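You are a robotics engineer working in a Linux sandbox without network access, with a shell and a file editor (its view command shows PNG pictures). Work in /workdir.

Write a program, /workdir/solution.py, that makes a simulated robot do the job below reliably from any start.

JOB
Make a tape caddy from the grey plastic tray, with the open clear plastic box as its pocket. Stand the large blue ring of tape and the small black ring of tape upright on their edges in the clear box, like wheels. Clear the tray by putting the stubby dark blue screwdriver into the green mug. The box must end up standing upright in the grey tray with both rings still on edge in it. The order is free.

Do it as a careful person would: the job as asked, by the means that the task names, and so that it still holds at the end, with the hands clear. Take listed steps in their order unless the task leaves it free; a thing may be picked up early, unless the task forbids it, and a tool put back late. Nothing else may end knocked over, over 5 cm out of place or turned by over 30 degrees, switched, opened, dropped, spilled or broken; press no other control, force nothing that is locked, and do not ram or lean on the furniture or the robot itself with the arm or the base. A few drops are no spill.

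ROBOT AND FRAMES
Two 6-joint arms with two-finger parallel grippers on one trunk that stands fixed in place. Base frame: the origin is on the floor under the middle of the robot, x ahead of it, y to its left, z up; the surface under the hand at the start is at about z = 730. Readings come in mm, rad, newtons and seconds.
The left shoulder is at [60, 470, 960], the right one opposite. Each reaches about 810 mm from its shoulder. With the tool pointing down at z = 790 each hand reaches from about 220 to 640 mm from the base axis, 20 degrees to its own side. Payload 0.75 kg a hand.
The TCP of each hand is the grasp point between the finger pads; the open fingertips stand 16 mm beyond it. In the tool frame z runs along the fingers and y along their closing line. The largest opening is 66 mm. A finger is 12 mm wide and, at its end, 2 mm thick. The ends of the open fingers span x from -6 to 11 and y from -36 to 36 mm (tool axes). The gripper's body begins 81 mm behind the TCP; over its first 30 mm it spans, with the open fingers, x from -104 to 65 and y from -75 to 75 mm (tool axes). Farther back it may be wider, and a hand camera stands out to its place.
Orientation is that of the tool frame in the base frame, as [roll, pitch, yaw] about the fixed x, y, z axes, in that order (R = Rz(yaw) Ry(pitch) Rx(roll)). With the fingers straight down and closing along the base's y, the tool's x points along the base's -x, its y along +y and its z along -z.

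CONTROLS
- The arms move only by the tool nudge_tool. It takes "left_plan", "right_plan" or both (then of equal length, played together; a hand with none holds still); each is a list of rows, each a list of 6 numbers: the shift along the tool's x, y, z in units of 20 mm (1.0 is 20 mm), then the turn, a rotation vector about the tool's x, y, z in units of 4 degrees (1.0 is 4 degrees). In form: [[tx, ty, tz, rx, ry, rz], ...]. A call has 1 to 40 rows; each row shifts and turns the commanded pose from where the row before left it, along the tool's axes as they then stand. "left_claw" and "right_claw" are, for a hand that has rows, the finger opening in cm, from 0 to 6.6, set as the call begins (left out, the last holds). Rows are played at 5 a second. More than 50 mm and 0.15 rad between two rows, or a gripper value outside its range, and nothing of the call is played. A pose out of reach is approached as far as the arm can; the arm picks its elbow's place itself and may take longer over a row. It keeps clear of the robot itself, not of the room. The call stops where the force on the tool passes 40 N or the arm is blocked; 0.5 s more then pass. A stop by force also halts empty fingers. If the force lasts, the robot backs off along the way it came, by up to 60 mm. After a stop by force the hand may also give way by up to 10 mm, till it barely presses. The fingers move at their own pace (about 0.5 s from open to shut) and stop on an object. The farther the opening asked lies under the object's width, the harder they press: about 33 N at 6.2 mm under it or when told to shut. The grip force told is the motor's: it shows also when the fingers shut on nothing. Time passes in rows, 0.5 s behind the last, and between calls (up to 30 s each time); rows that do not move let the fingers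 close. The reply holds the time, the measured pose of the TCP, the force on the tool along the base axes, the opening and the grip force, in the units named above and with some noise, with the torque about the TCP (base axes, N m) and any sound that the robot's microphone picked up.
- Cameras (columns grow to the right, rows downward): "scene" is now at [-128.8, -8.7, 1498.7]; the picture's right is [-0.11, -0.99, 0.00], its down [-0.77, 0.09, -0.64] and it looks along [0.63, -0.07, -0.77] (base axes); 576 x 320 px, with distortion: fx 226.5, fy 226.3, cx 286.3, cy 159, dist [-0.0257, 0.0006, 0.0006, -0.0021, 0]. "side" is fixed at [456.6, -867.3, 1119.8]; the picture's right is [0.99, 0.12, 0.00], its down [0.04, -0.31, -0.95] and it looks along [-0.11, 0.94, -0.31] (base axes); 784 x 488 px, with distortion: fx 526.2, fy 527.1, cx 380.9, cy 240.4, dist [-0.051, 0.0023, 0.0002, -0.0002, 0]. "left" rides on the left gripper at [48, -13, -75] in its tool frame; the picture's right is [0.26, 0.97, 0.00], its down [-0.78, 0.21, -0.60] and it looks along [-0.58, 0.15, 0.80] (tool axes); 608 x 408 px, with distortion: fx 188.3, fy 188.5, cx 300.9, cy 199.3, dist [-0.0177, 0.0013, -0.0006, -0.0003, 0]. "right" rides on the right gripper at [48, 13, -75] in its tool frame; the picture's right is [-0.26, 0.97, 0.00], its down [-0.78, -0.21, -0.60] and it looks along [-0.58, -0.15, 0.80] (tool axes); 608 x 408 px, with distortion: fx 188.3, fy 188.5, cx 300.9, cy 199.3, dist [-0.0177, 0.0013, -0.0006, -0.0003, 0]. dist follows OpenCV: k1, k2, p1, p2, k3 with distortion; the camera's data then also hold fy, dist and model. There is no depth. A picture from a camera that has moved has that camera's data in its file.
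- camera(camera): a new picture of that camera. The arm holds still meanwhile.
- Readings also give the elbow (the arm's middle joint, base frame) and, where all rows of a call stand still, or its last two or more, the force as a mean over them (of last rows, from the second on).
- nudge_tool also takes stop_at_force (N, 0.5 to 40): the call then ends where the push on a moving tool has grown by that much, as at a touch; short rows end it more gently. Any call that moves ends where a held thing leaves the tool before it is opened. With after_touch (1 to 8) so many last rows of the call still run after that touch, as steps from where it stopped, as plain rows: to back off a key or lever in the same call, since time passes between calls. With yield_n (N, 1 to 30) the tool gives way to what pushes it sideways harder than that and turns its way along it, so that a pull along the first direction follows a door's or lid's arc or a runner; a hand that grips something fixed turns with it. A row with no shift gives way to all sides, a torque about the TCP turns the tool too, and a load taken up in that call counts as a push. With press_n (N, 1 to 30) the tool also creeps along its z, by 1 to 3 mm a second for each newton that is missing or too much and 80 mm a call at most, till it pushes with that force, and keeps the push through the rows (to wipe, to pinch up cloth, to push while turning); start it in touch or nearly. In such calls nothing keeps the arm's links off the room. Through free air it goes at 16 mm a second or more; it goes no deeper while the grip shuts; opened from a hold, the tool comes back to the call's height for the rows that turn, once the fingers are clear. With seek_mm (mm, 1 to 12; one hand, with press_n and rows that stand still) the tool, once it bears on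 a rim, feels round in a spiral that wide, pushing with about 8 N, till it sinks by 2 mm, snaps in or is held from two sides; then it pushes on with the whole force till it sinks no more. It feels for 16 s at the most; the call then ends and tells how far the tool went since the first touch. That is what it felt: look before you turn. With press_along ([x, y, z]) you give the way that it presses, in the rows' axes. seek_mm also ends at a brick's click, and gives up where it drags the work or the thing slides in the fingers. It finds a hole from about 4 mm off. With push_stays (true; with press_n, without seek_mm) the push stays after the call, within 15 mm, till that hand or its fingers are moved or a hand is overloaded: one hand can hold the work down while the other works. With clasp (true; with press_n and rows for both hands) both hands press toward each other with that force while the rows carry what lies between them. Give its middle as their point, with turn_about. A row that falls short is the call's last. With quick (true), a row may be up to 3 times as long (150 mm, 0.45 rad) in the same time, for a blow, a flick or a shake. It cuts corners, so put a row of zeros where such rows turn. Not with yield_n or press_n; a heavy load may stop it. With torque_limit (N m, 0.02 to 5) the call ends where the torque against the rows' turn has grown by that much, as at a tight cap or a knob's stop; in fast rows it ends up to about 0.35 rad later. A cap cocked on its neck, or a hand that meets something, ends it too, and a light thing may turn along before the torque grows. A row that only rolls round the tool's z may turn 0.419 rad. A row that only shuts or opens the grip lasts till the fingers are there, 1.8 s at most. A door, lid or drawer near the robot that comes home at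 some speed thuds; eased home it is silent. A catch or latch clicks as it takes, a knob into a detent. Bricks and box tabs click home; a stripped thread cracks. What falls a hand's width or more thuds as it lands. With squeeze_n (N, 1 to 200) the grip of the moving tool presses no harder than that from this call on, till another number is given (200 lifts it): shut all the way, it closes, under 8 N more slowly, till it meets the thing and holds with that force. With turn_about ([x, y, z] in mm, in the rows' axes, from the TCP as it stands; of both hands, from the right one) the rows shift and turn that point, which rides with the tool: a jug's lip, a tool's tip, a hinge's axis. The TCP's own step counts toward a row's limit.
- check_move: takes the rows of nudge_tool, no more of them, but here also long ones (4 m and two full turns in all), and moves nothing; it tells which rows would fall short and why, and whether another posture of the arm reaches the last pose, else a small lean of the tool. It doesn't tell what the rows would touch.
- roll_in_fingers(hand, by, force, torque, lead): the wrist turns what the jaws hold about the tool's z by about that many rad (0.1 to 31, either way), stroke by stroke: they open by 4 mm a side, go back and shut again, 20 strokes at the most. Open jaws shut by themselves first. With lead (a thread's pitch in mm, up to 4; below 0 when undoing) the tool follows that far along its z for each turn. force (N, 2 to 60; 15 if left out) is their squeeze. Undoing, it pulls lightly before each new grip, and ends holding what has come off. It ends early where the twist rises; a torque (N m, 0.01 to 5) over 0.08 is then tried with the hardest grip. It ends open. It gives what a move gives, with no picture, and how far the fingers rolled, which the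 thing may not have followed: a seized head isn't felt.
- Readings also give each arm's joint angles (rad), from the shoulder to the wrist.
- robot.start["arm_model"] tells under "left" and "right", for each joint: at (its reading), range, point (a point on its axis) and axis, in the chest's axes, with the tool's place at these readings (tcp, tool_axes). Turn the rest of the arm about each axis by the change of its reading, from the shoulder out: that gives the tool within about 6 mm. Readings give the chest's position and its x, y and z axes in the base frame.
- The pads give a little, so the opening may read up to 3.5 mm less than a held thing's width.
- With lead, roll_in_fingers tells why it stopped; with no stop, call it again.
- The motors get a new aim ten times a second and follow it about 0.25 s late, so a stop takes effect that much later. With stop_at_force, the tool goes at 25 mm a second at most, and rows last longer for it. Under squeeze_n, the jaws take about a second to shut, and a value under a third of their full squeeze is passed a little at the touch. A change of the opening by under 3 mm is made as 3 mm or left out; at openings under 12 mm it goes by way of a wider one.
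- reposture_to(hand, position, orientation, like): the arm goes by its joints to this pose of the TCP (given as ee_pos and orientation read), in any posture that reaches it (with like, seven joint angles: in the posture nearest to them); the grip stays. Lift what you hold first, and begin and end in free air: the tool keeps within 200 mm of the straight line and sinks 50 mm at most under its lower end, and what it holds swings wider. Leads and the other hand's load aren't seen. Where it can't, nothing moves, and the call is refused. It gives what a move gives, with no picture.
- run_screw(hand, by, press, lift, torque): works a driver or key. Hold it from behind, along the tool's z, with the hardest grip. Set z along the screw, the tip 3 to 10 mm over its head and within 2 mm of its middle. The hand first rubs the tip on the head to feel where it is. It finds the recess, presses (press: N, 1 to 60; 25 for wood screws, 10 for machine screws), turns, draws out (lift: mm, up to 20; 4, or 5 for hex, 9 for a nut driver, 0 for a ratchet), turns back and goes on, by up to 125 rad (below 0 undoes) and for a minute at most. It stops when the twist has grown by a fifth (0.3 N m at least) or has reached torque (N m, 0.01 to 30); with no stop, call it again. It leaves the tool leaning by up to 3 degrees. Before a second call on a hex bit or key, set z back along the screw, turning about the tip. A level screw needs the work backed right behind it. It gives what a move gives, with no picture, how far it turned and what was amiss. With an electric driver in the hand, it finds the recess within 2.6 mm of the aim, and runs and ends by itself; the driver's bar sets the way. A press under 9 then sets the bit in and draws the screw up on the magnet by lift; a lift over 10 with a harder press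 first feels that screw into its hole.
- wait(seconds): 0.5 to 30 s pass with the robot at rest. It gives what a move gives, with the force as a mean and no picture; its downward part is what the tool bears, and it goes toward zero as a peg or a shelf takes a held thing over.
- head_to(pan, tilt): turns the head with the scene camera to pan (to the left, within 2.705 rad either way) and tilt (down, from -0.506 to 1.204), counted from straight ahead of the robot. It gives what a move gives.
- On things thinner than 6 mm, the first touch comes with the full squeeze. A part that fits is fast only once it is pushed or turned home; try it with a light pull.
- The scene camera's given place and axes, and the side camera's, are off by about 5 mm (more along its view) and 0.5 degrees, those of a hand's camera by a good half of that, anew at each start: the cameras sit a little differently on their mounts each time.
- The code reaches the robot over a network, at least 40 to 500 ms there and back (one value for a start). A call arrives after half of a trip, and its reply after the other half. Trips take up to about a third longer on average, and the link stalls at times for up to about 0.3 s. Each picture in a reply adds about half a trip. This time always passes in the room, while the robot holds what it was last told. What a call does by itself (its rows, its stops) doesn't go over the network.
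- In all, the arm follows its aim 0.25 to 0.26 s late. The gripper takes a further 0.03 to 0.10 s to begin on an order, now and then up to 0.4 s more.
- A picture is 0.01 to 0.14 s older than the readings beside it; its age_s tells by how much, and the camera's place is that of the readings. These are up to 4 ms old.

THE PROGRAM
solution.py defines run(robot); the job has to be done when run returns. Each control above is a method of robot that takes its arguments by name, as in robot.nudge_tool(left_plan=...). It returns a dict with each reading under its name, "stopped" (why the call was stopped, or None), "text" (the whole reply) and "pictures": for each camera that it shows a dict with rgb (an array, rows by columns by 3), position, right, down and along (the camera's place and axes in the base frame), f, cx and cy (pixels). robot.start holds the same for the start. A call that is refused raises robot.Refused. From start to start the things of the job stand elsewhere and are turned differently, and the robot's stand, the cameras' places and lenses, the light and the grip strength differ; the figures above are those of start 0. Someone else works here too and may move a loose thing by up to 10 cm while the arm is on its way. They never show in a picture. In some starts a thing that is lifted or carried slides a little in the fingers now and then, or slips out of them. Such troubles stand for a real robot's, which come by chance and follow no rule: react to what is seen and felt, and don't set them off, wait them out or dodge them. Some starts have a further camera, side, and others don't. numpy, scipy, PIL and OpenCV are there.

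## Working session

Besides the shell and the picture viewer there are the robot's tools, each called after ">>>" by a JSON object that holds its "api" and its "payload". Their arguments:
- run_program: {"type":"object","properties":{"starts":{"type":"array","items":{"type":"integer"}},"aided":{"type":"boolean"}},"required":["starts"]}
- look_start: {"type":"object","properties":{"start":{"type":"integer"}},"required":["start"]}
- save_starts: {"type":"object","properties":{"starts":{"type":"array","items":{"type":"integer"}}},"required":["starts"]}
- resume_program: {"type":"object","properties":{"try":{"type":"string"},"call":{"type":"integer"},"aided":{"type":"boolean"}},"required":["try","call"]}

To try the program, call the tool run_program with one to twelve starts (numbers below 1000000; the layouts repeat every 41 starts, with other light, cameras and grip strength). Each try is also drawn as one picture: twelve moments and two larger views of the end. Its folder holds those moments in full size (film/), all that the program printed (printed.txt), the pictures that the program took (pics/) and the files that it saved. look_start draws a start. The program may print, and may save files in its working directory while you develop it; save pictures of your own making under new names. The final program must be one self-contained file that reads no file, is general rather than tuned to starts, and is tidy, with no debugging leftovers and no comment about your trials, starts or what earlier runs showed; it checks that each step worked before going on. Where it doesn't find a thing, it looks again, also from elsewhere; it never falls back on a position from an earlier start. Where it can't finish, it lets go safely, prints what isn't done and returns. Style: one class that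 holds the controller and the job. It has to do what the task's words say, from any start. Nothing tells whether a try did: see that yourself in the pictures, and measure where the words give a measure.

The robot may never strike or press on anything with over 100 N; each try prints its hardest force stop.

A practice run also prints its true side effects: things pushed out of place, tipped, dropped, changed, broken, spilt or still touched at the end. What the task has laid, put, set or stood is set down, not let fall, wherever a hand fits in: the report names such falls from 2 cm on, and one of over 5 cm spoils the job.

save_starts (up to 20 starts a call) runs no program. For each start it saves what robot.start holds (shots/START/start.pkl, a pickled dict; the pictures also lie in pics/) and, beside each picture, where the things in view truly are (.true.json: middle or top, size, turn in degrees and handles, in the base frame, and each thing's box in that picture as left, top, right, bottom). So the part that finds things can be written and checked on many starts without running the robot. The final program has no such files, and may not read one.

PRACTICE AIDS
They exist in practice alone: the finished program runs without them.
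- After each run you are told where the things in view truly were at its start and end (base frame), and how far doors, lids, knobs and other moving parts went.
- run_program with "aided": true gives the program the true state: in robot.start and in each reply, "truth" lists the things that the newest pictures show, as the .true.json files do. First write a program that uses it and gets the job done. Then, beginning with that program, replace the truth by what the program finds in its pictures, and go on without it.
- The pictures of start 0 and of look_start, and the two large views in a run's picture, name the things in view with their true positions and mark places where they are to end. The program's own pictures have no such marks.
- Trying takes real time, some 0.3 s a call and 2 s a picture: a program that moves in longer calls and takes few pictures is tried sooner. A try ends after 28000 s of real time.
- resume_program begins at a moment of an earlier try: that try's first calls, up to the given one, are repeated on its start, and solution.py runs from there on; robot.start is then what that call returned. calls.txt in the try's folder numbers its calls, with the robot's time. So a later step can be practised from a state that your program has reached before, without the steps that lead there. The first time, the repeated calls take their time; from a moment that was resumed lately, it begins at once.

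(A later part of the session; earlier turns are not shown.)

```bash
cd /workdir/dev; sed -n 1,440p core.py
```

```text
"""Make a tape caddy: screwdriver into the mug, box into the tray, both rings on edge in the box.

Lengths are in mm. Poses are 4 x 4 matrices, small motions are six numbers (turn in rad, shift).
"""
from types import SimpleNamespace as Record

import cv2
import numpy as np
from numpy.linalg import inv, norm
from scipy.spatial.transform import Rotation

TABLE = 730.0
DEGREE = np.pi / 180
UPPER_ARM, FOREARM, HAND = 305.9, 300.0, 199.8
JOINT_LOW = np.array([-2.9, -1.0, 0.42, -2.9, 0.3, -2.95])
JOINT_HIGH = np.array([2.9, 1.36, 2.7, 2.9, 2.1, 2.95])
BLUE, DARK, GREEN, FAINT, HAZE = range(5)
PAD = np.array([3.0, 0, 8])
CELL, MAP_CORNER, MAP_SHAPE = 5, np.array([0, -900]), (200, 360)
MARGINS = (0, 5, 10, 15, 20, 30)
LEVER = np.array([100, 100, 100, 1, 1, 1])
WORKSPACE = (500, -160), (310, 580)
NO_MATCH = Record(quality=0, seen=0, score=0)
STRONGEST = np.array([np.inf, np.inf, np.inf, 10, 14])
ALWAYS, NEVER = np.array([0, 0, 0, 1.0]), np.array([0, 0, 0, -1.0])


def rigid(rotation, position):
    pose = np.zeros(np.shape(position)[:-1] + (4, 4))
    pose[..., :3, :3], pose[..., :3, 3], pose[..., 3, 3] = rotation, position, 1
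    return pose


def frame(x=0, y=0, z=0, yaw=0, pitch=0, roll=0):
    """The pose with this place and these angles (degrees); arrays give an array of poses."""
    values = np.stack(np.broadcast_arrays(x, y, z, yaw, pitch, roll), -1).astype(float)
    turn = Rotation.from_euler("ZYX", values[..., 3:].reshape(-1, 3), degrees=True)
    return rigid(turn.as_matrix().reshape(values.shape[:-1] + (3, 3)), values[..., :3])


def frames(**choices):
    """The poses for all combinations of the given choices."""
    grids = np.meshgrid(*choices.values(), indexing="ij")
    return frame(**{name: grid.ravel() for name, grid in zip(choices, grids)})


def twist(motion):
    return rigid(Rotation.from_rotvec(motion[..., :3]).as_matrix(), motion[..., 3:])


def untwist(pose):
    return np.concatenate([Rotation.from_matrix(pose[..., :3, :3]).as_rotvec(), pose[..., :3, 3]], -1)


def adjoint(pose):
    """Carries a small motion from the pose's own axes into its parent's."""
    turn = pose[:3, :3]
    return np.block([[turn, 0 * turn], [np.cross(pose[:3, 3], turn.T).T, turn]])


def apply(pose, points):
    return points @ np.swapaxes(pose[..., :3, :3], -1, -2) + pose[..., None, :3, 3]


def apart(pose, others):
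    """How much poses differ, with a turn counted as the shift that it causes at a hand's length."""
    return norm(untwist(inv(pose) @ others) * LEVER, axis=-1)


def variances(turn, shift):
    return np.diag(np.r_[np.ones(3) * turn * DEGREE, np.ones(3) * shift] ** 2)


def outline(half, radius, step=7.0):
    """Centres of curvature and headings of the normals around a rounded rectangle."""
    corners = np.array(half) * [[1, 1], [-1, 1], [-1, -1], [1, -1], [1, 1]]
    count = max(4, round(radius * np.pi / 2 / step))
    rows = []
    for k in range(4):
        rows += [(*corners[k], (k + (i + 0.5) / count) * np.pi / 2, np.pi / 4 / count) for i in range(count)]
        run = corners[k + 1] - corners[k]
        pieces = int(norm(run) / step)
        rows += [(*(corners[k] + run * (i + 0.5) / pieces), (k + 1) * np.pi / 2, 0) for i in range(pieces)]
    rows = np.array(rows)
    return rows[:, :2], rows[:, 2], rows[:, 3]


def around(heading, radial, axial):
    return np.c_[radial * np.cos(heading), radial * np.sin(heading), axial + 0 * heading]


def edge_rows(points, tangents, left, right, channel, sign):
    """Edge samples. One is seen where just one of the faces beside it looks at the camera."""
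    planes = [np.tile(face, (len(points), 1)) if np.ndim(face) == 1
              else np.c_[face, -np.sum(face * points, 1)] for face in (left, right)]
    return np.c_[points, tangents, planes[0], planes[1], np.tile([channel, sign, np.inf], (len(points), 1))]


def nearby(rows):
    """Marks edge samples as fine detail that shows only from close by."""
    return np.c_[rows[:, :-1], np.full(len(rows), 330)]


def loop(radius, height, channel, sign, half=(0, 0), angles=(None, 90), step=7.0):
    """A closed line with a contrast across it, seen from between two angles off the shape's axis."""
    centres, heading, _ = outline(half, radius, step)
    points = np.c_[centres, 0 * heading] + around(heading, radius, height)
    right, left = (NEVER if angle is None else around(heading, -np.cos(angle * DEGREE), np.sin(angle * DEGREE))
                   for angle in angles)
    return edge_rows(points, around(heading + np.pi / 2, 1, 0), left, right, channel, sign)


def shell(profile, channel, half=(0, 0), step=7.0):
    """The possible silhouette of a body whose profile (radius, height) is swept round an outline."""
    profile = np.array(profile, float)
    centres, heading, facet = outline(half, profile[:, 0].max(), step)
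    base = np.c_[centres, 0 * heading]
    runs = np.diff(profile, axis=0)
    normals = np.r_[[[0, -1]], runs[:, ::-1] * [1, -1], [[0, 1]]]
    rows = [edge_rows(base + around(heading, *corner), around(heading + np.pi / 2, 1, 0),
                      around(heading, *normals[i + 1]), around(heading, *normals[i]), channel, 1)
            for i, corner in enumerate(profile)]
    for corner, run, normal in zip(profile, runs, normals[1:]):
        pieces = max(1, round(norm(run) / step))
        for i in range(pieces):
            points = base + around(heading, *(corner + run * (i + 0.5) / pieces))
            rows.append(edge_rows(points, around(heading, *run), around(heading - facet, *normal),
                                  around(heading + facet, *normal), channel, 1)[facet > 0])
    return np.vstack(rows)


def hold(rest, pads, opening, release, widths, cost=0, threaded=False, entry=None):
    """A way of gripping, given by poses of the pads over the spot that the thing rests on.

    A threaded grip has a finger through a ring's hole; the entry is a waypoint just before the grip.
    """
    return Record(grips=inv(rest) @ pads.reshape(-1, 4, 4) @ frame(*-PAD), opening=opening, release=release,
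                  widths=widths, cost=cost, threaded=threaded, entry=frame() if entry is None else entry)


def make_ring(name, radius, core, width, channel, tint):
    small, flat, upright = core < 30, frame(z=width / 2), frame(z=radius, pitch=90)
    heading = outline((0, 0), core, radius / 7)[1]
    holes = np.vstack([edge_rows(around(heading, core, side * width / 2), around(heading + np.pi / 2, 1, 0),
                                 np.array([0, 0, side, -width / 2 - 70]), NEVER, channel, -side) for side in (1, -1)])
    edges = [shell([(radius, -width / 2), (radius, width / 2)], channel, step=radius / 7),
             nearby(holes) if small else holes]
    walls = frames(y=(radius + core - 3) / 2 * np.array([-1, 1]), z=[14.5], pitch=[148, 154, 180, 206, 212])
    holds = [hold(upright, frame(z=2 * radius - 0.88 * (radius - core), yaw=90, pitch=180), 66,
                  width + (9 if small else 20), (width - 5, width + 3)),
             hold(flat, walls, *((28, 26) if small else (42, 40)), (radius - core - 4, radius - core + 9),
                  cost=3 * small, threaded=True)]
    if small:
        holds.append(hold(flat, frames(z=[13], pitch=[210, 214]), 66, 66, (2 * radius - 6, 2 * radius + 2),
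                          entry=frame(pitch=-212) @ frame(x=28) @ frame(pitch=212)))
    return Record(name=name, edges=np.vstack(edges), radius=radius, width=width, tint=(channel, tint),
                  sure=0.82 if small else 0.7, rough=0.5, rests=[(flat, 0), (upright, 180)], holds=holds,
                  symmetry=frames(yaw=np.arange(0, 360, 12), roll=[0, 180]), leans=frames(pitch=[12, 32, 52, 72]))


def make_driver():
    profile, rest = [(9, -5), (13.5, -2), (13, 6), (16.5, 18), (18, 31), (16, 41), (9, 47)], frame(z=16.5, pitch=90)
    grip, collar = shell(profile, DARK, step=5), shell(profile, BLUE, step=5)
    edges = [grip[grip[:, 2] > 6.5], collar[collar[:, 2] < 5.5], shell([(2.8, -47.5), (2.8, -33)], DARK, step=4),
             nearby(loop(13, 6.5, BLUE, -1, angles=(None, 170), step=5))]
    handle = frames(x=[26], z=[15], yaw=[0, 180], pitch=[138, 144, 152, 165, 180, 195, 208, 218])
    shaft = frame(x=-26, z=16, yaw=[0, 0, 0, 180, 180, 180], pitch=[145, 150, 155, 205, 210, 215])
    return Record(name="screwdriver", edges=np.vstack(edges), radius=48, tint=(BLUE, 1.5), sure=0.62, rough=1.5,
                  rests=[(rest, 360)], symmetry=frames(yaw=[0, -10, 10]), leans=frames(pitch=[50, 70, 90, 110, 130]),
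                  holds=[hold(rest, handle, 54, 54, (24, 40)),
                         hold(rest, shaft, 36, 16, (1.5, 10), cost=np.repeat([2.5, 1], 3))])


def make_box():
    edges = [loop(24.6, 59, HAZE, 1, (57, 21), (-89, 15)), nearby(loop(22.3, 59, FAINT, -1, (57, 21), (-89, 22))),
             loop(22.8, 60, FAINT, -1, (57, 21), (22, 89)), nearby(loop(19.2, 56.5, FAINT, 1, (57, 21), (-75, 8))),
             loop(14, 9, FAINT, -1, (54, 18), (-45, 18)), loop(17.5, 3, HAZE, 1, (54, 18), (8, 89))]
    walls = frames(x=[-25, 0, 25], y=[-38], z=[45], roll=[10])[:, None] @ frames(
        yaw=[0, 180], pitch=[154, 172, 188, 198, 206, 214])
    cost = np.repeat([0.4, 0, 0.4], 12) + np.tile([2, 0.3, 0, 0, 0, 0], 6)
    return Record(name="box", edges=np.vstack(edges), radius=88, tint=(FAINT, -99), sure=0.56, rough=1.0,
                  rests=[(frame(), 180)], symmetry=frames(yaw=[0, 180]), inside=(75, 40), height=61,
                  leans=frame(pitch=[12, 0], roll=[0, 16]), holds=[hold(frame(), walls, 36, 24, (1.5, 12), cost)])


def job_things():
    """The things' edges and colours, grips, and ways of resting, each with the turn after which it repeats."""
    wall = shell([(36.5, 2), (40, 92)], DARK)
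    rims = [loop(38.9, 94, DARK, -1, angles=(-10, 89)), loop(36.2, 93.6, DARK, 1, angles=(-60, 60))]
    tray = Record(name="tray", edges=shell([(11, 0), (14, 32)], DARK, (86, 61), 10), tint=(DARK, -0.6), sure=0.65,
                  rough=1.0, rests=[(frame(), 180)], inside=(97, 72), height=32)
    mug = Record(name="mug", edges=np.vstack([wall[wall[:, 2] < 90], *rims]), tint=(GREEN, 3), sure=0.56,
                 rough=1.0, rests=[(frame(), 0)], inside=35, height=95)
    return [tray, make_ring("blue ring", 55.8, 41.6, 25, BLUE, 2.5), make_ring("black ring", 31, 20.7, 19, DARK, 4),
            mug, make_driver(), make_box()]


def finger_lines(width):
    """Per finger, the ends of its tip edge, inner edge and outer edge as the hand camera sees them."""
    ends = np.array([[15.22, 0.27, 18.06], [5.77, -0.14, 14.86], [4.12, -1.48, 28.93],
                     [-26.14, 6.61, -56.56], [19.58, 22.93, -35.64], [4.91, -4.19, 32.92]])
    return [((ends + [0, width / 2, 0]) * [1, side, 1]).reshape(3, 2, 3) for side in (-1, 1)]


def finger_edges(width):
    rows = []
    for side, lines in zip((-1, 1), finger_lines(width)):
        for (a, b), span in zip(lines, ((0.3, 0.7, 3), (0.08, 0.8, 10), (0.25, 0.93, 10))):
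            points = a + np.linspace(*span)[:, None] * (b - a)
            rows.append(edge_rows(points, np.tile((b - a) * side, (len(points), 1)), ALWAYS, NEVER, DARK, 1))
    return np.vstack(rows)


def finger_points(width):
    sections = np.array([[-80, -26, 24, 7, 30], [-57, -26, 24, 6.6, 30], [-35, -19, 20, 4.5, 23], [16, -4, 10, 0, 2.5]])
    rows = [[np.interp(z, sections[:, 0], column) for column in sections.T] for z in range(-80, 17, 12)]
    return np.array([[x, side * (width / 2 + y), z] for z, *spans in rows
                     for x in spans[:2] for y in spans[2:] for side in (-1, 1)])


def hand_points(side):
    """Points on the gripper's body: rail, camera, camera bracket and wrist."""
    blocks = [frames(x=[-28, 4, 36], y=np.linspace(-75, 75, 9), z=[-81, -111]),
              frames(x=[36, 50, 64], y=side * 13 + np.array([-14, 0, 14]), z=[-64, -90]),
              frames(x=[-106, -86, -66], y=[-24, 0, 24], z=[-95, -130]),
              frames(yaw=np.arange(0, 360, 45), z=np.arange(-240, -120, 28)) @ frame(x=36)]
    return np.vstack([block[:, :3, 3] for block in blocks])


class Failed(Exception):
    """A step did not work out; the job goes on from what is seen next."""


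class Caddy:
    def __init__(self, robot):
        self.robot = robot
        self.reading = robot.start
        self.things = job_things()
        self.tray, self.blue, self.black, self.mug, self.driver, self.box = self.things
        for thing in self.things:
            thing.pose, thing.mark, thing.tried, thing.bumps = None, None, [], 0
            thing.carried = thing.checked = thing.lost = thing.propped = thing.unplanned = False
            thing.body = np.unique(thing.edges[:, :3].round(), axis=0)
        self.mug.body = np.vstack([self.mug.body, loop(68, 75, DARK, 1)[:, :3]])
        self.driver.holder, self.box.holder = self.mug, self.tray
        self.black.holder = self.blue.holder = self.box
        self.clutter = np.zeros(MAP_SHAPE, np.float32)
        self.errors, self.prior, self.covariance = np.zeros(0), np.zeros((0, 0)), np.zeros((0, 0))
        self.sightings, self.views, self.whites = [], [], {}
        self.scene_slots = self.add_unknowns(variances(0.5, 5))
        self.right, self.left = self.hands = [self.make_hand(name) for name in ("right", "left")]

    # ---------------------------------------------------------------- arms

    def make_hand(self, name):
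        start = self.robot.start
        hand = Record(name=name, held=None, hold=None, grip=None, bias=np.zeros((2, 6)), aligned=False,
                      body=hand_points(1 if name == "right" else -1),
                      shoulder=np.array(start["arm_model"][name]["point"][1]) + start["chest position"])
        spread = np.r_[np.array([0.8, 0.6, 0.6, 2.5, 1.8, 2.8]) * DEGREE, 4, 4, 4, [0.2 * DEGREE] * 3, 3, 2.5, 3.5]
        hand.slots = self.add_unknowns(np.diag(spread ** 2))
        hand.command = self.read_pose(hand)
        hand.mount = inv(hand.command) @ self.told_pose(start["pictures"][name])
        return hand

    def read_pose(self, hand):
        turn = Rotation.from_euler("xyz", self.reading[hand.name + "_orientation"])
        return rigid(turn.as_matrix(), np.array(self.reading[hand.name + "_ee_pos"]))

    def width(self, hand):
        return self.reading[hand.name + "_width"]

    @staticmethod
    def forward(hand, joints):
        """The tool pose that the robot reads at these joint angles."""
        q = np.moveaxis(joints, -1, 0) / DEGREE
        return (frame(*hand.shoulder, yaw=q[0], pitch=q[1]) @ frame(z=UPPER_ARM, pitch=q[2])
                @ frame(z=FOREARM, yaw=q[3], pitch=q[4]) @ frame(z=HAND, yaw=q[5]))

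    @staticmethod
    def inverse(hand, pose):
        """Joint angles for tool poses as read, with the elbow up; out of reach the arm is straight."""
        wrist = pose[..., :3, 3] - HAND * pose[..., :3, 2] - hand.shoulder
        heading = np.arctan2(wrist[..., 1], wrist[..., 0])
        bend = np.arccos(np.clip((np.sum(wrist ** 2, -1) - UPPER_ARM ** 2 - FOREARM ** 2)
                                 / (2 * UPPER_ARM * FOREARM), -1, 1))
        lean = (np.arctan2(norm(wrist[..., :2], axis=-1), wrist[..., 2])
                - np.arctan2(FOREARM * np.sin(bend), UPPER_ARM + FOREARM * np.cos(bend)))
        rest = np.swapaxes(frame(yaw=heading / DEGREE, pitch=(lean + bend) / DEGREE), -1, -2) @ pose
        return np.stack([heading, lean, bend, np.arctan2(rest[..., 1, 2], rest[..., 0, 2]),
                         np.arccos(np.clip(rest[..., 2, 2], -1, 1)),
                         np.arctan2(rest[..., 2, 1], -rest[..., 2, 0])], -1)

    def true_pose(self, hand, joints, errors=None):
        errors = self.errors[hand.slots] if errors is None else errors
        return rigid(np.eye(3), errors[..., 6:9]) @ self.forward(hand, joints + errors[..., :6])

    def joints_for(self, hand, pose):
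        errors = self.errors[hand.slots]
        return self.inverse(hand, frame(*-errors[6:9]) @ pose) - errors[:6]

    def joints(self, hand):
        return self.inverse(hand, self.read_pose(hand))

    def tool(self, hand):
        return self.true_pose(hand, self.joints(hand))

    # ---------------------------------------------------------------- calibration

    def add_unknowns(self, covariance):
        """Makes room for more errors to be estimated, and returns their places."""
        old, new = len(self.errors), len(covariance)
        self.errors = np.r_[self.errors, np.zeros(new)]
        self.prior, self.covariance = np.pad(self.prior, (0, new)), np.pad(self.covariance, (0, new))
        self.prior[old:, old:], self.covariance[old:, old:] = inv(covariance), covariance
        return np.arange(old, old + new)

    def locate(self, view):
        """Sets the view's camera pose, how it changes with each error, and how uncertain it is."""
        view.slots = view.hand.slots if view.hand else self.scene_slots
        trials = self.errors[view.slots] + 1e-5 * np.eye(len(view.slots) + 1, len(view.slots), -1)
        base = self.true_pose(view.hand, view.joints, trials) @ view.hand.mount if view.hand else view.told
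        poses = base @ twist(trials[:, -6:])
        view.pose, view.slopes = poses[0], untwist(inv(poses[0]) @ poses[1:]).T / 1e-5
        view.doubt = view.slopes @ self.covariance[np.ix_(view.slots, view.slots)] @ view.slopes.T

    def note(self, view, thing, match, trusted):
        """Keeps a sighting of a resting thing; if a trusted one shows it moved, it becomes a new landmark."""
        lever = adjoint(inv(match.pose) @ view.pose)
        wobble = lever @ variances(0.15, 0.8) @ lever.T + variances(0.3, 0.4)
        information = match.information * 0.3 * match.quality ** 4
        weight = np.linalg.solve(np.eye(6) + information @ wobble, information)
        for fresh in (thing.mark is None, True):
            if fresh and not trusted:
                return
            if fresh:
                slots = self.add_unknowns(self.freedom(match.rest, 100, 60, match.propped))
                thing.mark = Record(pose=match.rest, slots=slots)
            slots = np.r_[view.slots, thing.mark.slots]
            slopes = np.c_[-lever @ view.slopes, np.eye(6)]
            miss = match.pull - untwist(inv(match.pose) @ thing.mark.pose @ twist(self.errors[thing.mark.slots]))
            doubt = slopes @ self.covariance[np.ix_(slots, slots)] @ slopes.T
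            if fresh or miss @ np.linalg.solve(np.eye(6) + weight @ doubt, weight @ miss) < 40:
                break
        self.sightings.append((slots, slopes, miss + slopes @ self.errors[slots], weight))
        self.calibrate()
        self.locate(view)

    def calibrate(self):
        """Fits the arms' and cameras' errors and the things' places to all sightings so far."""
        for turn in range(4):
            normal, pull = self.prior.copy(), np.zeros(len(self.errors))
            for slots, slopes, goal, weight in self.sightings:
                miss = goal - slopes @ self.errors[slots]
                weighted = slopes.T @ weight / (1 + (turn > 0) * miss @ weight @ miss / 20)
                normal[np.ix_(slots, slots)] += weighted @ slopes
                pull[slots] += weighted @ goal
            self.covariance = inv(normal)
            self.errors = self.covariance @ pull
        for thing in self.things:
            if thing.mark:
                thing.pose = thing.mark.pose @ twist(self.errors[thing.mark.slots])

    def calibrate_fingers(self, view):
        """Ties a hand's camera to its fingers, as they show against the table."""
        self.locate(view)
        tool = self.true_pose(view.hand, view.joints)
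        match = self.fit(Record(**{**vars(view), "hidden": view.hidden * 0}), finger_edges(view.width), 0, tool,
                         variances(0.3, 4), (14, 10, 6, 3, 3, 2))
        if match.quality > 0.5:
            slots, slopes = view.slots[-6:], -adjoint(inv(match.pose) @ view.pose)
            goal = match.pull - untwist(inv(match.pose) @ tool) + slopes @ self.errors[slots]
            weight = np.linalg.solve(np.eye(6) + match.information @ variances(0.1, 0.4), match.information)
            self.sightings.append((slots, slopes, goal, weight))
        return match.quality > 0.5

    # ---------------------------------------------------------------- pictures

    @staticmethod
    def told_pose(picture):
        axes = Rotation.from_matrix(np.array([picture["right"], picture["down"], picture["along"]]).T)
        return rigid(axes.as_matrix(), np.array(picture["position"]))

    def take(self, hand=None):
        name = hand.name if hand else "scene"
        return self.make_view(self.robot.camera(camera=name)["pictures"][name], hand)

    def make_view(self, picture, hand):
        """A picture without distortion, as contrast channels, with the fingers marked as hiding."""
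        lens = np.array([[picture["f"], 0, picture["cx"]], [0, picture.get("fy", picture["f"]), picture["cy"]],
                         [0, 0, 1]])
        rgb = cv2.undistort(picture["rgb"].astype(np.float32), lens, np.array(picture.get("dist", [0.0] * 5)))
        view = Record(hand=hand, lens=lens, told=self.told_pose(picture), hidden=np.ones(rgb.shape[:2], np.uint8))
        view.hidden[3:-3, 3:-3] = 0
        if hand:
            view.joints, view.width = self.inverse(hand, view.told @ inv(hand.mount)), self.width(hand)
        self.locate(view)
        if hand:
            self.hide_fingers(view)
        view.covered = view.hidden
        rgb = cv2.GaussianBlur(rgb, (0, 0), 0.7)
        colour = rgb / self.table_white(view, rgb)
        red, green, blue = np.moveaxis(colour, -1, 0)
        light = colour.mean(2)
        view.channels = np.dstack([np.maximum(blue - red, 0) / (light + 0.35) / 0.075, -np.log(red + 0.25) / 0.08,
                                   (green - (red + blue) / 2) / (light + 0.15) / 0.05, -np.log(light + 0.05) / 0.008,
                                   -np.log(np.abs(light - 0.8) + 0.2) / 0.024])
        view.bare = (light > 0.68) & (np.ptp(colour, axis=2) < 0.16)
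        return view

    def hide_fingers(self, view):
        mask = np.zeros_like(view.hidden)
        for tip, inner, outer in finger_lines(view.width):
            ends = np.array([outer[0], outer[0] + 0.8 * (outer[1] - outer[0]), tip[0], tip[1],
                             inner[0] + 0.2 * (inner[1] - inner[0]), inner[1]])
            corners = self.pixels(view, apply(self.true_pose(view.hand, view.joints), ends))[0]
            corners[[0, -1]] += 20 * (corners[[0, -1]] - corners[[1, -2]])
            cv2.fillConvexPoly(mask, cv2.convexHull(corners.round().astype(np.int32)), 1)
        view.hidden |= cv2.dilate(mask, np.ones((11, 11), np.uint8))

    def table_white(self, view, rgb):
        """The table's colour in this camera, from its first picture."""
        name = view.hand.name if view.hand else "scene"
        if name not in self.whites:
            spots = frames(x=np.arange(300, 650, 10), y=np.arange(-450, 300, 10), z=TABLE)[:, :3, 3]
            place, shown = self.pixels(view, spots)
            colours = rgb[place[shown, 1].astype(int), place[shown, 0].astype(int)]
            self.whites[name] = np.median(colours[colours.sum(1) >= np.median(colours.sum(1))], 0)
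        return self.whites[name]

    @staticmethod
    def pixels(view, points):
        """Where points lie in a picture, and whether they are in its open part."""
        local = (points - view.pose[:3, 3]) @ (view.pose[:3, :3] @ view.lens.T)
        place = local[..., :2] / np.maximum(local[..., 2:], 1)
        cell = np.clip(place + 0.5, 0, np.array(view.hidden.shape[::-1]) - 1).astype(int)
        return place, (local[..., 2] > 20) & (view.hidden[cell[..., 1], cell[..., 0]] == 0)

    def trace(self, view, edges, poses):
        """The edge samples that show at each of these poses, with their outward normals in the picture."""
```

```bash
cd /workdir/dev; sed -n 440,880p core.py
```

```text
        """The edge samples that show at each of these poses, with their outward normals in the picture."""
        eyes = inv(poses) @ view.pose[:, 3]
        sides = (eyes @ edges[:, 6:10].T > 0).astype(np.int8) - (eyes @ edges[:, 10:14].T > 0)
        which, sample = np.nonzero(sides * (norm(eyes, axis=1, keepdims=True) < edges[:, 16]))
        points = apply(poses, edges[:, :3])[which, sample]
        tangents = (edges[:, 3:6] @ np.swapaxes(poses[:, :3, :3], 1, 2))[which, sample]
        planes = np.cross(points - view.pose[:3, 3], tangents) * sides[which, sample, None]
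        normals = planes @ view.pose[:3, :2]
        size = norm(normals, axis=1, keepdims=True) + 1e-9
        place, shown = self.pixels(view, points)
        return Record(which=which, points=points, place=place, shown=shown, normals=normals / size,
                      planes=planes / size, channel=edges[sample, 14].astype(int), sign=edges[sample, 15])

    @staticmethod
    def slopes_across(view, line, reach):
        """The contrast across each edge sample, in half-pixel steps along its normal."""
        steps = np.arange(-reach - 1.5, reach + 1.51, 0.5)
        spots = (line.place[:, None] + steps[:, None] * line.normals[:, None]).astype(np.float32)
        along = np.float32(line.normals[:, None, ::-1] * [1, -1] * (2 if view.hand else 0.7))
        values = sum(cv2.remap(view.channels, spots + side * along, None, cv2.INTER_LINEAR) for side in (-1, 0, 1))
        values = values[np.arange(len(spots)), :, line.channel] / 3
        hidden = cv2.remap(view.hidden, spots, None, cv2.INTER_NEAREST, borderValue=1)[:, 2:-2]
        return (values[:, :-4] - values[:, 4:]) / 2 * line.sign[:, None] * (hidden == 0)

    def find_edges(self, view, line, reach):
        """How far along each normal the likeliest edge lies, and how strong it is."""
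        slope, steps = self.slopes_across(view, line, reach), np.arange(-reach, reach + 0.1, 0.5)
        before, peak, after = slope[:, :-2], slope[:, 1:-1], slope[:, 2:]
        strength = np.maximum(peak, 0) * (peak >= before) * (peak > after) * (before * after != 0)
        strength *= peak < STRONGEST[line.channel, None]
        best = np.arange(len(slope)), np.argmax(strength / (strength + 1.5) * (1 - 0.5 * (steps / reach) ** 2), 1)
        bend = np.minimum(before[best] - 2 * peak[best] + after[best], -1e-6)
        offset = steps[best[1]] + np.clip((before[best] - after[best]) / bend / 4, -0.5, 0.5)
        return offset, strength[best]

    def fit(self, view, edges, rough, start, doubt, reaches=(7, 5, 3, 3)):
        """Lays a shape on the picture's edges, moving it no more than its doubt makes likely."""
        pose, prior = start, inv(doubt)
        for reach in reaches:
            line = self.trace(view, edges, pose[None])
            if line.shown.sum() < 12:
                return NO_MATCH
            depth = (line.points - view.pose[:3, 3]) @ view.pose[:3, 2]
            planes = line.planes @ pose[:3, :3] * (view.lens[0, 0] / np.maximum(depth, 20))[:, None]
            leeway = np.hypot(1, rough * norm(planes, axis=1))
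            offset, strength = self.find_edges(view, line, reach + round(np.median(leeway[line.shown]) - 1))
            slopes = np.c_[np.cross(apply(inv(pose), line.points), planes), planes]
            shaded = (line.points[:, 2] < TABLE + 6) & (line.channel < FAINT)
            worth = line.shown * np.where(shaded, 0.1, 1)
            trust = worth * np.clip(strength - 0.25, 0, 1) * min(1, 60 / worth.sum())
            strayed, step = untwist(inv(start) @ pose), np.zeros(6)
            for turn in range(6):
                scale = np.maximum(0.8 * leeway, reach * 0.6 ** turn)
                weight = trust / leeway ** 2 / (1 + ((offset - slopes @ step) / scale) ** 2) ** 2
                information, pull = slopes.T * weight @ slopes / 0.6, slopes.T @ (weight * offset) / 0.6
                step = np.linalg.solve(information + prior, pull - prior @ strayed)
            pose = pose @ twist(step)
        close = np.abs(offset - slopes @ step) < leeway * np.where(shaded, 2.2, 1.1)
        agree = close * np.clip(2 * strength - 0.5, 0, 1)
        line.place += (slopes @ step)[:, None] * line.normals
        contrast = self.slopes_across(view, line, 0)[:, 1]
        signed = np.clip(contrast / 0.8, -1, 1) * (contrast < STRONGEST[line.channel])
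        quality, seen = (signed + agree) @ worth / worth.sum() / 2, line.shown.mean()
        strayed = untwist(inv(start) @ pose)
        return Record(pose=pose, quality=quality, seen=seen, information=information,
                      score=quality * seen ** 0.3 - strayed @ prior @ strayed / 200,
                      pull=np.linalg.solve(information + prior / 100, pull - information @ step))

    def vote(self, view, edges, poses, step):
        """How well the picture's edges back each pose, give or take a step."""
        distance = np.median(norm(poses[:, :3, 3] - view.pose[:3, 3], axis=1))
        slack = int(np.clip(round(0.7 * step * view.lens[0, 0] / distance), 1, 6))
        maps = np.zeros((5, 16) + view.hidden.shape, np.uint8)
        for channel in np.unique(edges[:, 14]).astype(int):
            smooth = cv2.GaussianBlur(view.channels[..., channel], (0, 0), 0.3 * slack)
            across, down = (cv2.Sobel(smooth, cv2.CV_32F, *order) / -8 for order in ((1, 0), (0, 1)))
            size = np.hypot(across, down) + 1e-6
            peak = cv2.dilate(size, np.ones((3, 3), np.uint8))
            crest = (size >= 0.8 * peak) & (peak < STRONGEST[channel])
            strength = (np.clip(1.3 * size - 0.3, 0, 1) * 255 * crest).astype(np.uint8)
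            for k, angle in enumerate(np.arange(16) * np.pi / 8):
                facing = across * np.cos(angle) + down * np.sin(angle) > 0.93 * size
                maps[channel, k] = cv2.dilate(strength * facing, np.ones((2 * slack + 1,) * 2, np.uint8))
        scores = []
        for part in np.array_split(poses, 1 + len(poses) * len(edges) // 600000):
            line = self.trace(view, edges, part)
            outward, cell = (line.normals * line.sign[:, None])[line.shown], (line.place[line.shown] + 0.5).astype(int)
            sector = np.round(np.arctan2(outward[:, 1], outward[:, 0]) * 8 / np.pi).astype(int) % 16
            backing = maps[line.channel[line.shown], sector, cell[:, 1], cell[:, 0]] / 255 - 0.35
            scores.append(np.bincount(line.which[line.shown], backing, len(part))
                          / np.maximum(np.bincount(line.which, minlength=len(part)), 1))
        return np.concatenate(scores)

    # ---------------------------------------------------------------- finding things

    @staticmethod
    def freedom(pose, shift, turn, propped):
        """The doubt about a resting thing: it may shift and turn; only a propped one may also tip and rise."""
        axes, (tip, rise) = np.kron(np.eye(2), pose[:3, :3]), (15, 20) if propped else (0.4, 0.5)
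        return axes.T @ variances(np.array([tip, tip, turn]), np.array([shift, shift, rise])) @ axes

    @staticmethod
    def beyond(holder, points):
        """How far points lie outside the opening of the tray, the box or the mug, seen from above."""
        if holder.pose is None:
            return np.full(np.shape(points)[:-1], np.inf)
        local = np.abs((points - holder.pose[:3, 3]) @ holder.pose[:3, :2])
        return (local - holder.inside).max(-1) if np.ndim(holder.inside) else norm(local, axis=-1) - holder.inside

    def support(self, thing, points):
        """The height of what a thing rests on at these places."""
        holders = [holder for holder in (self.tray, self.box) if holder is not thing and thing is not self.tray]
        return TABLE + sum(4.0 * (self.beyond(holder, points) < 0) for holder in holders)

    def settled(self, thing, pose):
        """The resting pose nearest to this one."""
        rest = max((rest for rest, _ in thing.rests), key=lambda r: -abs(abs(r[2, 2]) - abs(pose[2, 2])))
        axis = pose[:3, 2]
        level = np.array([0, 0, np.sign(axis[2])]) if abs(rest[2, 2]) > 0.5 else axis * [1, 1, 0] / norm(axis[:2])
        turn = Rotation.from_rotvec(np.cross(axis, level) * np.arccos(min(1, axis @ level))
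                                    / max(norm(np.cross(axis, level)), 1e-9)).as_matrix()
        return rigid(turn @ pose[:3, :3], np.r_[pose[:2, 3], self.support(thing, pose[:3, 3]) + rest[2, 3]])

    def fit_resting(self, view, thing, pose, propped):
        """Fits a thing as resting level or, if it may be propped and that fits clearly better, as such."""
        lever = adjoint(inv(pose) @ view.pose)
        doubt = lever @ (view.doubt + variances(0.2, 1)) @ lever.T + self.freedom(pose, 8, 8, propped)
        match = self.fit(view, thing.edges, thing.rough, pose, doubt, (10, 7) * propped + (7, 5, 3, 3))
        if match is NO_MATCH:
            return match
        match.rest, match.propped = self.settled(thing, match.pose), propped
        if propped:
            level = self.fit_resting(view, thing, match.rest, False)
            if level.quality > match.quality - 0.12 or apply(match.pose, thing.body)[:, 2].min() < TABLE - 8:
                return level
            match.rest, match.score = match.pose, match.score - 0.1
        return match

    @staticmethod
    def attitudes(thing, propped):
        """Sets of poses of a thing over a spot: as it rests there, or leaning on or lying upon something."""
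        for rest, period in thing.rests:
            yield frame(yaw=np.arange(-period / 2, period / 2 + 1e-6, 10)) @ rest, False
        if propped:
            poses = frames(yaw=np.arange(0, 360, 15))[:, None] @ thing.leans
            lowest = apply(poses, thing.body)[..., 2].min(-1)
            for lift in (0, 25, 55):
                yield (frame(z=lift - lowest) @ poses).reshape(-1, 4, 4), True

    def believable(self, view, thing, points):
        """Whether a view is from near enough and, for the clear box, steep enough to tell a thing's place."""
        rays = view.pose[:3, 3] - points - [0, 0, 20]
        lengths = norm(rays, axis=-1)
        return (lengths < 380) & (rays[..., 2] > lengths * (0.75 if thing is self.box else 0.2))

    def search(self, view, thing, centre, span):
        """The best match for a thing resting anyhow within a span about a centre."""
        step = 6 if max(span) < 150 else 8
        spots = frames(x=centre[0] + np.arange(-span[0], span[0] + 1, step),
                       y=centre[1] + np.arange(-span[1], span[1] + 1, step))
        spots[:, 2, 3] = self.support(thing, spots[:, :3, 3])
        middles = spots[:, :3, 3] + [0, 0, 25]
        place = self.pixels(view, middles)[0]
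        shown = np.all((place > 0) & (place < view.hidden.shape[::-1]), 1)
        if view.hand:
            shown &= self.believable(view, thing, spots[:, :3, 3])
        plain = (view.channels[..., thing.tint[0]] < thing.tint[1]) | (view.hidden > 0)
        away = cv2.distanceTransform(plain.astype(np.uint8), cv2.DIST_L2, 3)[tuple(place[shown].astype(int).T[::-1])]
        spots = spots[shown][away * norm(middles[shown] - view.pose[:3, 3], axis=1) / view.lens[0, 0] < 55]
        matches = [NO_MATCH]
        for attitudes, propped in self.attitudes(thing, thing.propped and bool(view.hand)) if len(spots) else []:
            poses = (spots[:, None] @ attitudes).reshape(-1, 4, 4)
            scores = self.vote(view, thing.edges[::2 + propped], poses, step)
            for _ in range(4):
                best = poses[np.argmax(scores)]
                if scores.max() < 0.05:
                    break
                matches.append(self.fit_resting(view, thing, best, propped))
                scores[norm((poses - best)[:, :3] * [40, 40, 40, 1], axis=(1, 2)) < 18] = 0
        return max(matches, key=lambda match: match.score * (match.seen > 0.5))

    def cover(self, view, thing):
        """The part of a picture that a thing may cover."""
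        mask, points = np.zeros_like(view.hidden), apply(thing.pose, thing.edges[:, :3])
        points = points[(points - view.pose[:3, 3]) @ view.pose[:3, 2] > 20]
        if len(points):
            cv2.fillConvexPoly(mask, cv2.convexHull(self.pixels(view, points)[0].astype(np.int32)), 1)
        return cv2.dilate(mask, np.ones((5, 5), np.uint8))

    def hide_others(self, view, thing):
        """Marks the parts of a picture where other things may cover this one."""
        view.hidden, eye = view.covered.copy(), view.pose[:3, 3]
        for other in (self.blue, self.black, self.mug, self.driver):
            if other is thing or other.pose is None or other.carried or thing.pose is None:
                continue
            if other is self.driver and self.in_place(other):
                continue
            if thing is self.box or thing is self.tray or norm(other.pose[:3, 3] - eye) < norm(thing.pose[:3, 3] - eye):
                view.hidden |= self.cover(view, other)

    def recognise(self, view, thing, wanted):
        """A thing's match where it is expected or, if it is wanted or has gone from there, farther off."""
        self.hide_others(view, thing)
        areas = [WORKSPACE] * wanted
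        if thing.pose is not None:
            centre = thing.pose[:2, 3]
            match = self.fit_resting(view, thing, thing.pose, thing.propped and bool(view.hand))
            shortfall = 0.2 if match.seen > 0.7 else 0.35 if wanted and match.seen > 0.45 else np.inf
            gone = match.quality < thing.sure - shortfall and bool(self.believable(view, thing, thing.pose[:3, 3]))
            if gone or (wanted and match.quality < 0.8):
                other = self.search(view, thing, centre, (45, 45))
                match = other if other.quality > thing.sure and other.score > match.score + 0.04 else match
            if match.seen > 0.35 and match.quality > thing.sure - 0.11:
                return match
            thing.checked, thing.lost = thing.checked and not gone, thing.lost or gone
            if match.seen < 0.5 and not thing.lost:
                return None
            areas = [(centre, (130, 130))] * (gone or wanted) + areas
        for centre, span in areas:
            match = self.search(view, thing, centre, span)
            if match.seen > 0.6 and match.quality > thing.sure:
                return match
        return None

    def collar_in_mug(self, view):
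        """Whether the screwdriver is not known to be elsewhere, and its dark blue collar shows in the mug."""
        if not (self.driver.pose is None or self.driver.lost or self.in_place(self.driver)):
            return False
        spots = apply(self.mug.pose, frames(x=np.arange(-33, 34, 2), y=np.arange(-33, 34, 2), z=93)[:, :3, 3])
        place, shown = self.pixels(view, spots[self.beyond(self.mug, spots) < -2])
        colours = view.channels[tuple((place[shown] + 0.5).astype(int).T[::-1])]
        return np.sum((colours[:, BLUE] > 3) & (colours[:, DARK] > 2)) > 0.025 * len(place)

    def observe(self, view, wanted):
        """Follows all things that the view shows, searches it for the wanted ones, and names those seen.

        A thing that turns up far from where it was counts as seen only once a second view bears that out.
        """
        seen = []
        for thing in self.things:
            if thing is self.driver and not thing.carried and self.mug.name in seen and self.collar_in_mug(view):
                thing.pose, thing.mark = self.mug.pose @ frame(z=54, pitch=180), None
                thing.checked, thing.lost, thing.propped = True, False, False
                seen.append(thing.name)
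            elif not (thing.carried or (thing is self.driver and thing.checked and self.in_place(thing))):
                match = self.recognise(view, thing, thing.name in wanted)
                if match:
                    close = bool(self.believable(view, thing, match.rest[:3, 3]))
                    expected = thing.pose is not None and bool(norm((match.rest - thing.pose)[:2, 3]) < 130)
                    self.note(view, thing, match, close or (thing.name in wanted and not view.hand))
                    thing.checked &= expected
                    if close and expected:
                        thing.checked, thing.lost, thing.propped = True, False, match.propped
                        seen.append(thing.name)
        view.hidden = view.covered
        return seen

    def look(self, hand=None, *wanted):
        """Takes a picture, learns all it can from it, and tells whether the wanted things were seen."""
        view = self.take(hand)
        if hand and hand.held:
            self.check_grip(view)
        elif hand and not hand.aligned:
            hand.aligned = self.calibrate_fingers(view)
        seen = self.observe(view, [thing.name for thing in wanted])
        self.views.append(Record(**{**vars(view), "channels": None}))
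        return all(thing.name in seen for thing in wanted)

    def fit_held(self, view, slides):
        """The best match for the held thing, starting from each of these slides between the pads."""
        thing, pads = view.hand.held, view.hand.grip @ frame(*PAD)
        doubt = adjoint(pads) @ variances(np.array([4, 8, 4]), np.array([5, 1.5, 5])) @ adjoint(pads).T
        starts = self.true_pose(view.hand, view.joints) @ frame(*PAD) @ slides @ inv(pads)
        return max((self.fit(view, thing.edges, thing.rough, start, doubt, (16, 10, 6, 4, 3)) for start in starts),
                   key=lambda match: match.score)

    def check_grip(self, view):
        """Measures how the held thing sits in the fingers; the clear box needs stronger evidence than the rest."""
        hand, thing = view.hand, view.hand.held
        if view.width < 1:
            raise self.loss(hand)
        margin, least = (0.2, thing.sure) if thing is self.box else (0, thing.sure - 0.12)
        tool, best = self.true_pose(hand, view.joints), self.fit_held(view, frames(x=[0]))
        for slides, enough in ((frames(x=[-7, 0, 7], z=[0, 8], pitch=[-40, -25, -12, 0, 12, 25, 40]), 0.05),
                               (frames(x=[-20, -10, 0, 10, 20], z=[0, 12, 24], pitch=[-20, 0, 20]), -0.12)):
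            if best.quality < thing.sure + enough:
                slid = self.fit_held(view, slides)
                best = slid if slid.score > best.score + margin else best
        if best.quality > least:
            hand.grip = inv(best.pose) @ tool
        thing.pose = tool @ inv(hand.grip)
        if thing is not self.box:
            view.covered = view.covered | self.cover(view, thing)

    def viewpoint(self, hand, thing, point):
        """A clear pose that shows a point from above, beside any load, unlike the hand's latest views."""
        aims = frames(x=[-15], y=[-100, 100], z=[170, 210]) if hand.held else frames(z=[150, 190])
        attitudes = frames(yaw=np.arange(0, 360, 20), pitch=[150, 165, 180, 195, 210, 225])
        poses = (frame(*point) @ attitudes[:, None] @ inv(aims)).reshape(-1, 4, 4)
        joints, rays = self.joints_for(hand, poses), (poses @ hand.mount)[:, :3, 3] - point
        cost = self.strain(hand, poses, 66) + np.minimum(self.strain(hand, frame(z=-45) @ poses, 66), 4)
        cost += 0.15 * np.abs(joints - self.joints(hand)).max(1)
        cost += 12 * np.maximum(0, 0.88 - rays[:, 2] / norm(rays, axis=1))
        sight = point + rays[:, None] * np.linspace(0.1, 0.5, 17)[:, None]
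        cost += 1.5 * (self.heights(0, thing)[self.cells(sight)] > sight[..., 2] + 20).any(1)
        if hand.held:
            cost += 4 * ((inv(poses) @ np.r_[point, 1])[:, 1] * inv(hand.grip)[1, 3] > 1500)
            cost[self.clearance(self.heights(), apply(poses @ inv(hand.grip), hand.held.body[::3])) < 15] = np.inf
        for view in self.views[-8:]:
            if view.hand is hand:
                cost += np.exp(-norm((joints - view.joints) * [2, 1, 1, 2, 2, 0.7], axis=1))
        return Record(hand=hand, pose=poses[np.argmin(cost)], cost=cost.min() + 1.5 * self.parked(hand))

    def visit(self, thing, point, hands):
        """Looks for a thing at a place, with the hand that gets the better view."""
        best = min((self.viewpoint(hand, thing, point) for hand in hands), key=lambda option: option.cost)
        if not np.isfinite(best.cost):
            return False
        self.make_way(best.hand)
        self.travel(best.hand, best.pose)
        return self.look(best.hand, thing)

    def seek(self, thing):
        """Looks for a thing where it was; then, lying anyhow, where the head shows it and all over the table."""
        for from_head in (False, True):
            if from_head:
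                thing.lost, thing.propped = True, bool(thing.tried)
                self.park(*self.hands)
                self.look(None, thing)
            if thing.pose is not None and any(self.visit(thing, thing.pose[:3, 3], self.hands) for _ in range(3)):
                return True
        spots = frames(x=[330, 560], y=[-650, -450, -250, -50, 130, 300], z=TABLE)[:, :3, 3]
        spots = sorted(spots, key=lambda spot: spot[1] if thing.pose is None else norm(spot - thing.pose[:3, 3]))
        for spot in spots:
            before = thing.mark
            if self.visit(thing, spot, self.hands) or (
                    thing.mark is not before and self.visit(thing, thing.pose[:3, 3], self.hands)):
                return True
        return False

    def verify(self, *things):
        """Seeks those of the things that have not been seen since they may last have moved."""
        return all(thing.checked or self.seek(thing) for thing in things)

    def survey(self):
        """Finds the things, maps the table and learns both arms' errors from a round of views."""
        for hand in self.hands:
            self.attempt(self.take_over, hand)
        self.attempt(self.park, *self.hands)
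        self.order(self.robot.head_to, pan=-0.1, tilt=0.9)
        self.look(None, *self.things)
        for hand, things in ((self.left, [self.mug, self.blue, self.mug, self.blue]),
                             (self.right, [self.box, self.tray, self.black, self.blue, self.driver, self.box])):
            for thing in things:
                self.map_table()
                if thing.pose is not None:
                    self.attempt(self.visit, thing, thing.pose[:3, 3], [hand])

    # ---------------------------------------------------------------- free space

    @staticmethod
    def cells(points):
        index = np.clip((points[..., :2] - MAP_CORNER) / CELL + 0.5, 0, np.array(MAP_SHAPE) - 1).astype(int)
        return index[..., 0], index[..., 1]

    @staticmethod
    def widen(heights, margin):
        size = 2 * round(margin / CELL) + 1
        return cv2.dilate(heights, cv2.getStructuringElement(cv2.MORPH_ELLIPSE, (size, size)))

    def map_table(self):
        """Finds how high other objects may stand at each place: up to where bare table shows behind."""
        self.clutter[:] = 300
        for thing in self.things:
            if thing.pose is not None:
                mask = np.zeros(MAP_SHAPE, np.uint8)
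                corners = np.stack(self.cells(apply(thing.pose, thing.edges[:, :3]))[::-1], 1)
                self.clutter[self.widen(cv2.fillConvexPoly(mask, cv2.convexHull(corners), 1), 12) > 0] = 0
        for view in self.views:
            self.locate(view)
            bare = cv2.erode(view.bare.astype(np.uint8), np.ones((2 + bool(view.hand),) * 2, np.uint8)) > 0
            for height in (0, 10, 20, 30, 45, 60, 80, 100, 125, 150, 180, 220):
                index = np.argwhere(self.clutter > height * 1.15)
                points = np.c_[index * CELL + MAP_CORNER, np.full(len(index), TABLE + height)]
                place, free = self.pixels(view, points)
                free[free] = bare[tuple((place[free] + 0.5).astype(int).T[::-1])]
                self.clutter[tuple(index[free].T)] = height * 1.15

    def heights(self, limit=300, without=None):
        """The map of all that stands on the table, with unknown objects cut off at a limit."""
        heights = np.minimum(self.clutter, limit) + np.float32(TABLE)
        heights[:165 // CELL + 1] = 835
        for thing in self.things:
            if thing.pose is not None and thing is not without and not thing.carried:
                points = apply(thing.pose, thing.body)
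                np.maximum.at(heights, self.cells(points), points[:, 2])
        return cv2.morphologyEx(heights, cv2.MORPH_CLOSE, np.ones((2, 2), np.uint8))

    def clearance(self, heights, points):
        """The least distance of each set of points from the map, up to the widest margin."""
        widened = np.dstack([self.widen(heights, margin) for margin in MARGINS])
        over = (points[..., 2:].astype(np.float32) - widened[self.cells(points)]).min(-2)
        return np.minimum(np.maximum(over, (-np.inf, *MARGINS[:-1])).min(-1), MARGINS[-1])

    def strain(self, hand, poses, opening, without=None):
        """How awkward tool poses are for reach and room; infinite where they are impossible."""
        cost = np.full(poses.shape[:-2], np.inf)
        able = poses[..., 2, 2] < -0.1
        if not able.any():
            return cost
        joints = self.joints_for(hand, poses[able])
        room = np.minimum(joints - JOINT_LOW, JOINT_HIGH - joints)
        cost[able] = np.where(room.min(-1) < 0, np.inf,
                              np.maximum(0, 1 - room / 0.3) ** 2 @ [1, 1, 3, 1, 1, 1] + 0.05 * joints[:, 3] ** 2)
        for limit, worst in ((30, np.inf), (300, 3)):
            heights = self.heights(limit, without)
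            for points, allowance, least, good in ((hand.body, 0, 4, 25), (finger_points(opening), 6, 0, 10)):
                able = np.isfinite(cost)
                gap = self.clearance(heights - allowance, apply(poses[able], points))
                cost[able] += np.where(gap < least, worst, 1.5 * np.maximum(0, 1 - gap / good) ** 2)
        return cost

    def rim_strain(self, hand, poses, opening, holder):
        """How near tool poses come to the wall of the holder that they reach into."""
        points = apply(poses, np.vstack([hand.body, finger_points(opening)]))
        outside = self.beyond(holder, points)
        gap = np.maximum(np.abs(outside - 9) - 9, points[..., 2] - holder.pose[2, 3] - holder.height).min(-1)
        return np.where(gap < -3, np.inf, 2 * np.maximum(0, 1 - gap / 10) ** 2)

    def open_spots(self, thing):
        """Places on the table with room for a thing, and how cramped each is."""
        room = cv2.distanceTransform((self.heights(without=thing) < TABLE + 3).astype(np.uint8), cv2.DIST_L2, 5) * CELL
        spots = frames(x=np.arange(260, 660, 20), y=np.arange(-560, 320, 20), z=TABLE)
        spare = room[self.cells(spots[:, :3, 3])] - thing.radius - 8
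        keep = (spare > 0) & (self.beyond(self.tray, spots[:, :3, 3]) > 0)
        return spots[keep], 2 * np.maximum(0, 1 - spare[keep] / 45) ** 2

    # ---------------------------------------------------------------- moving

    @staticmethod
    def lag(hand, joints, way):
```

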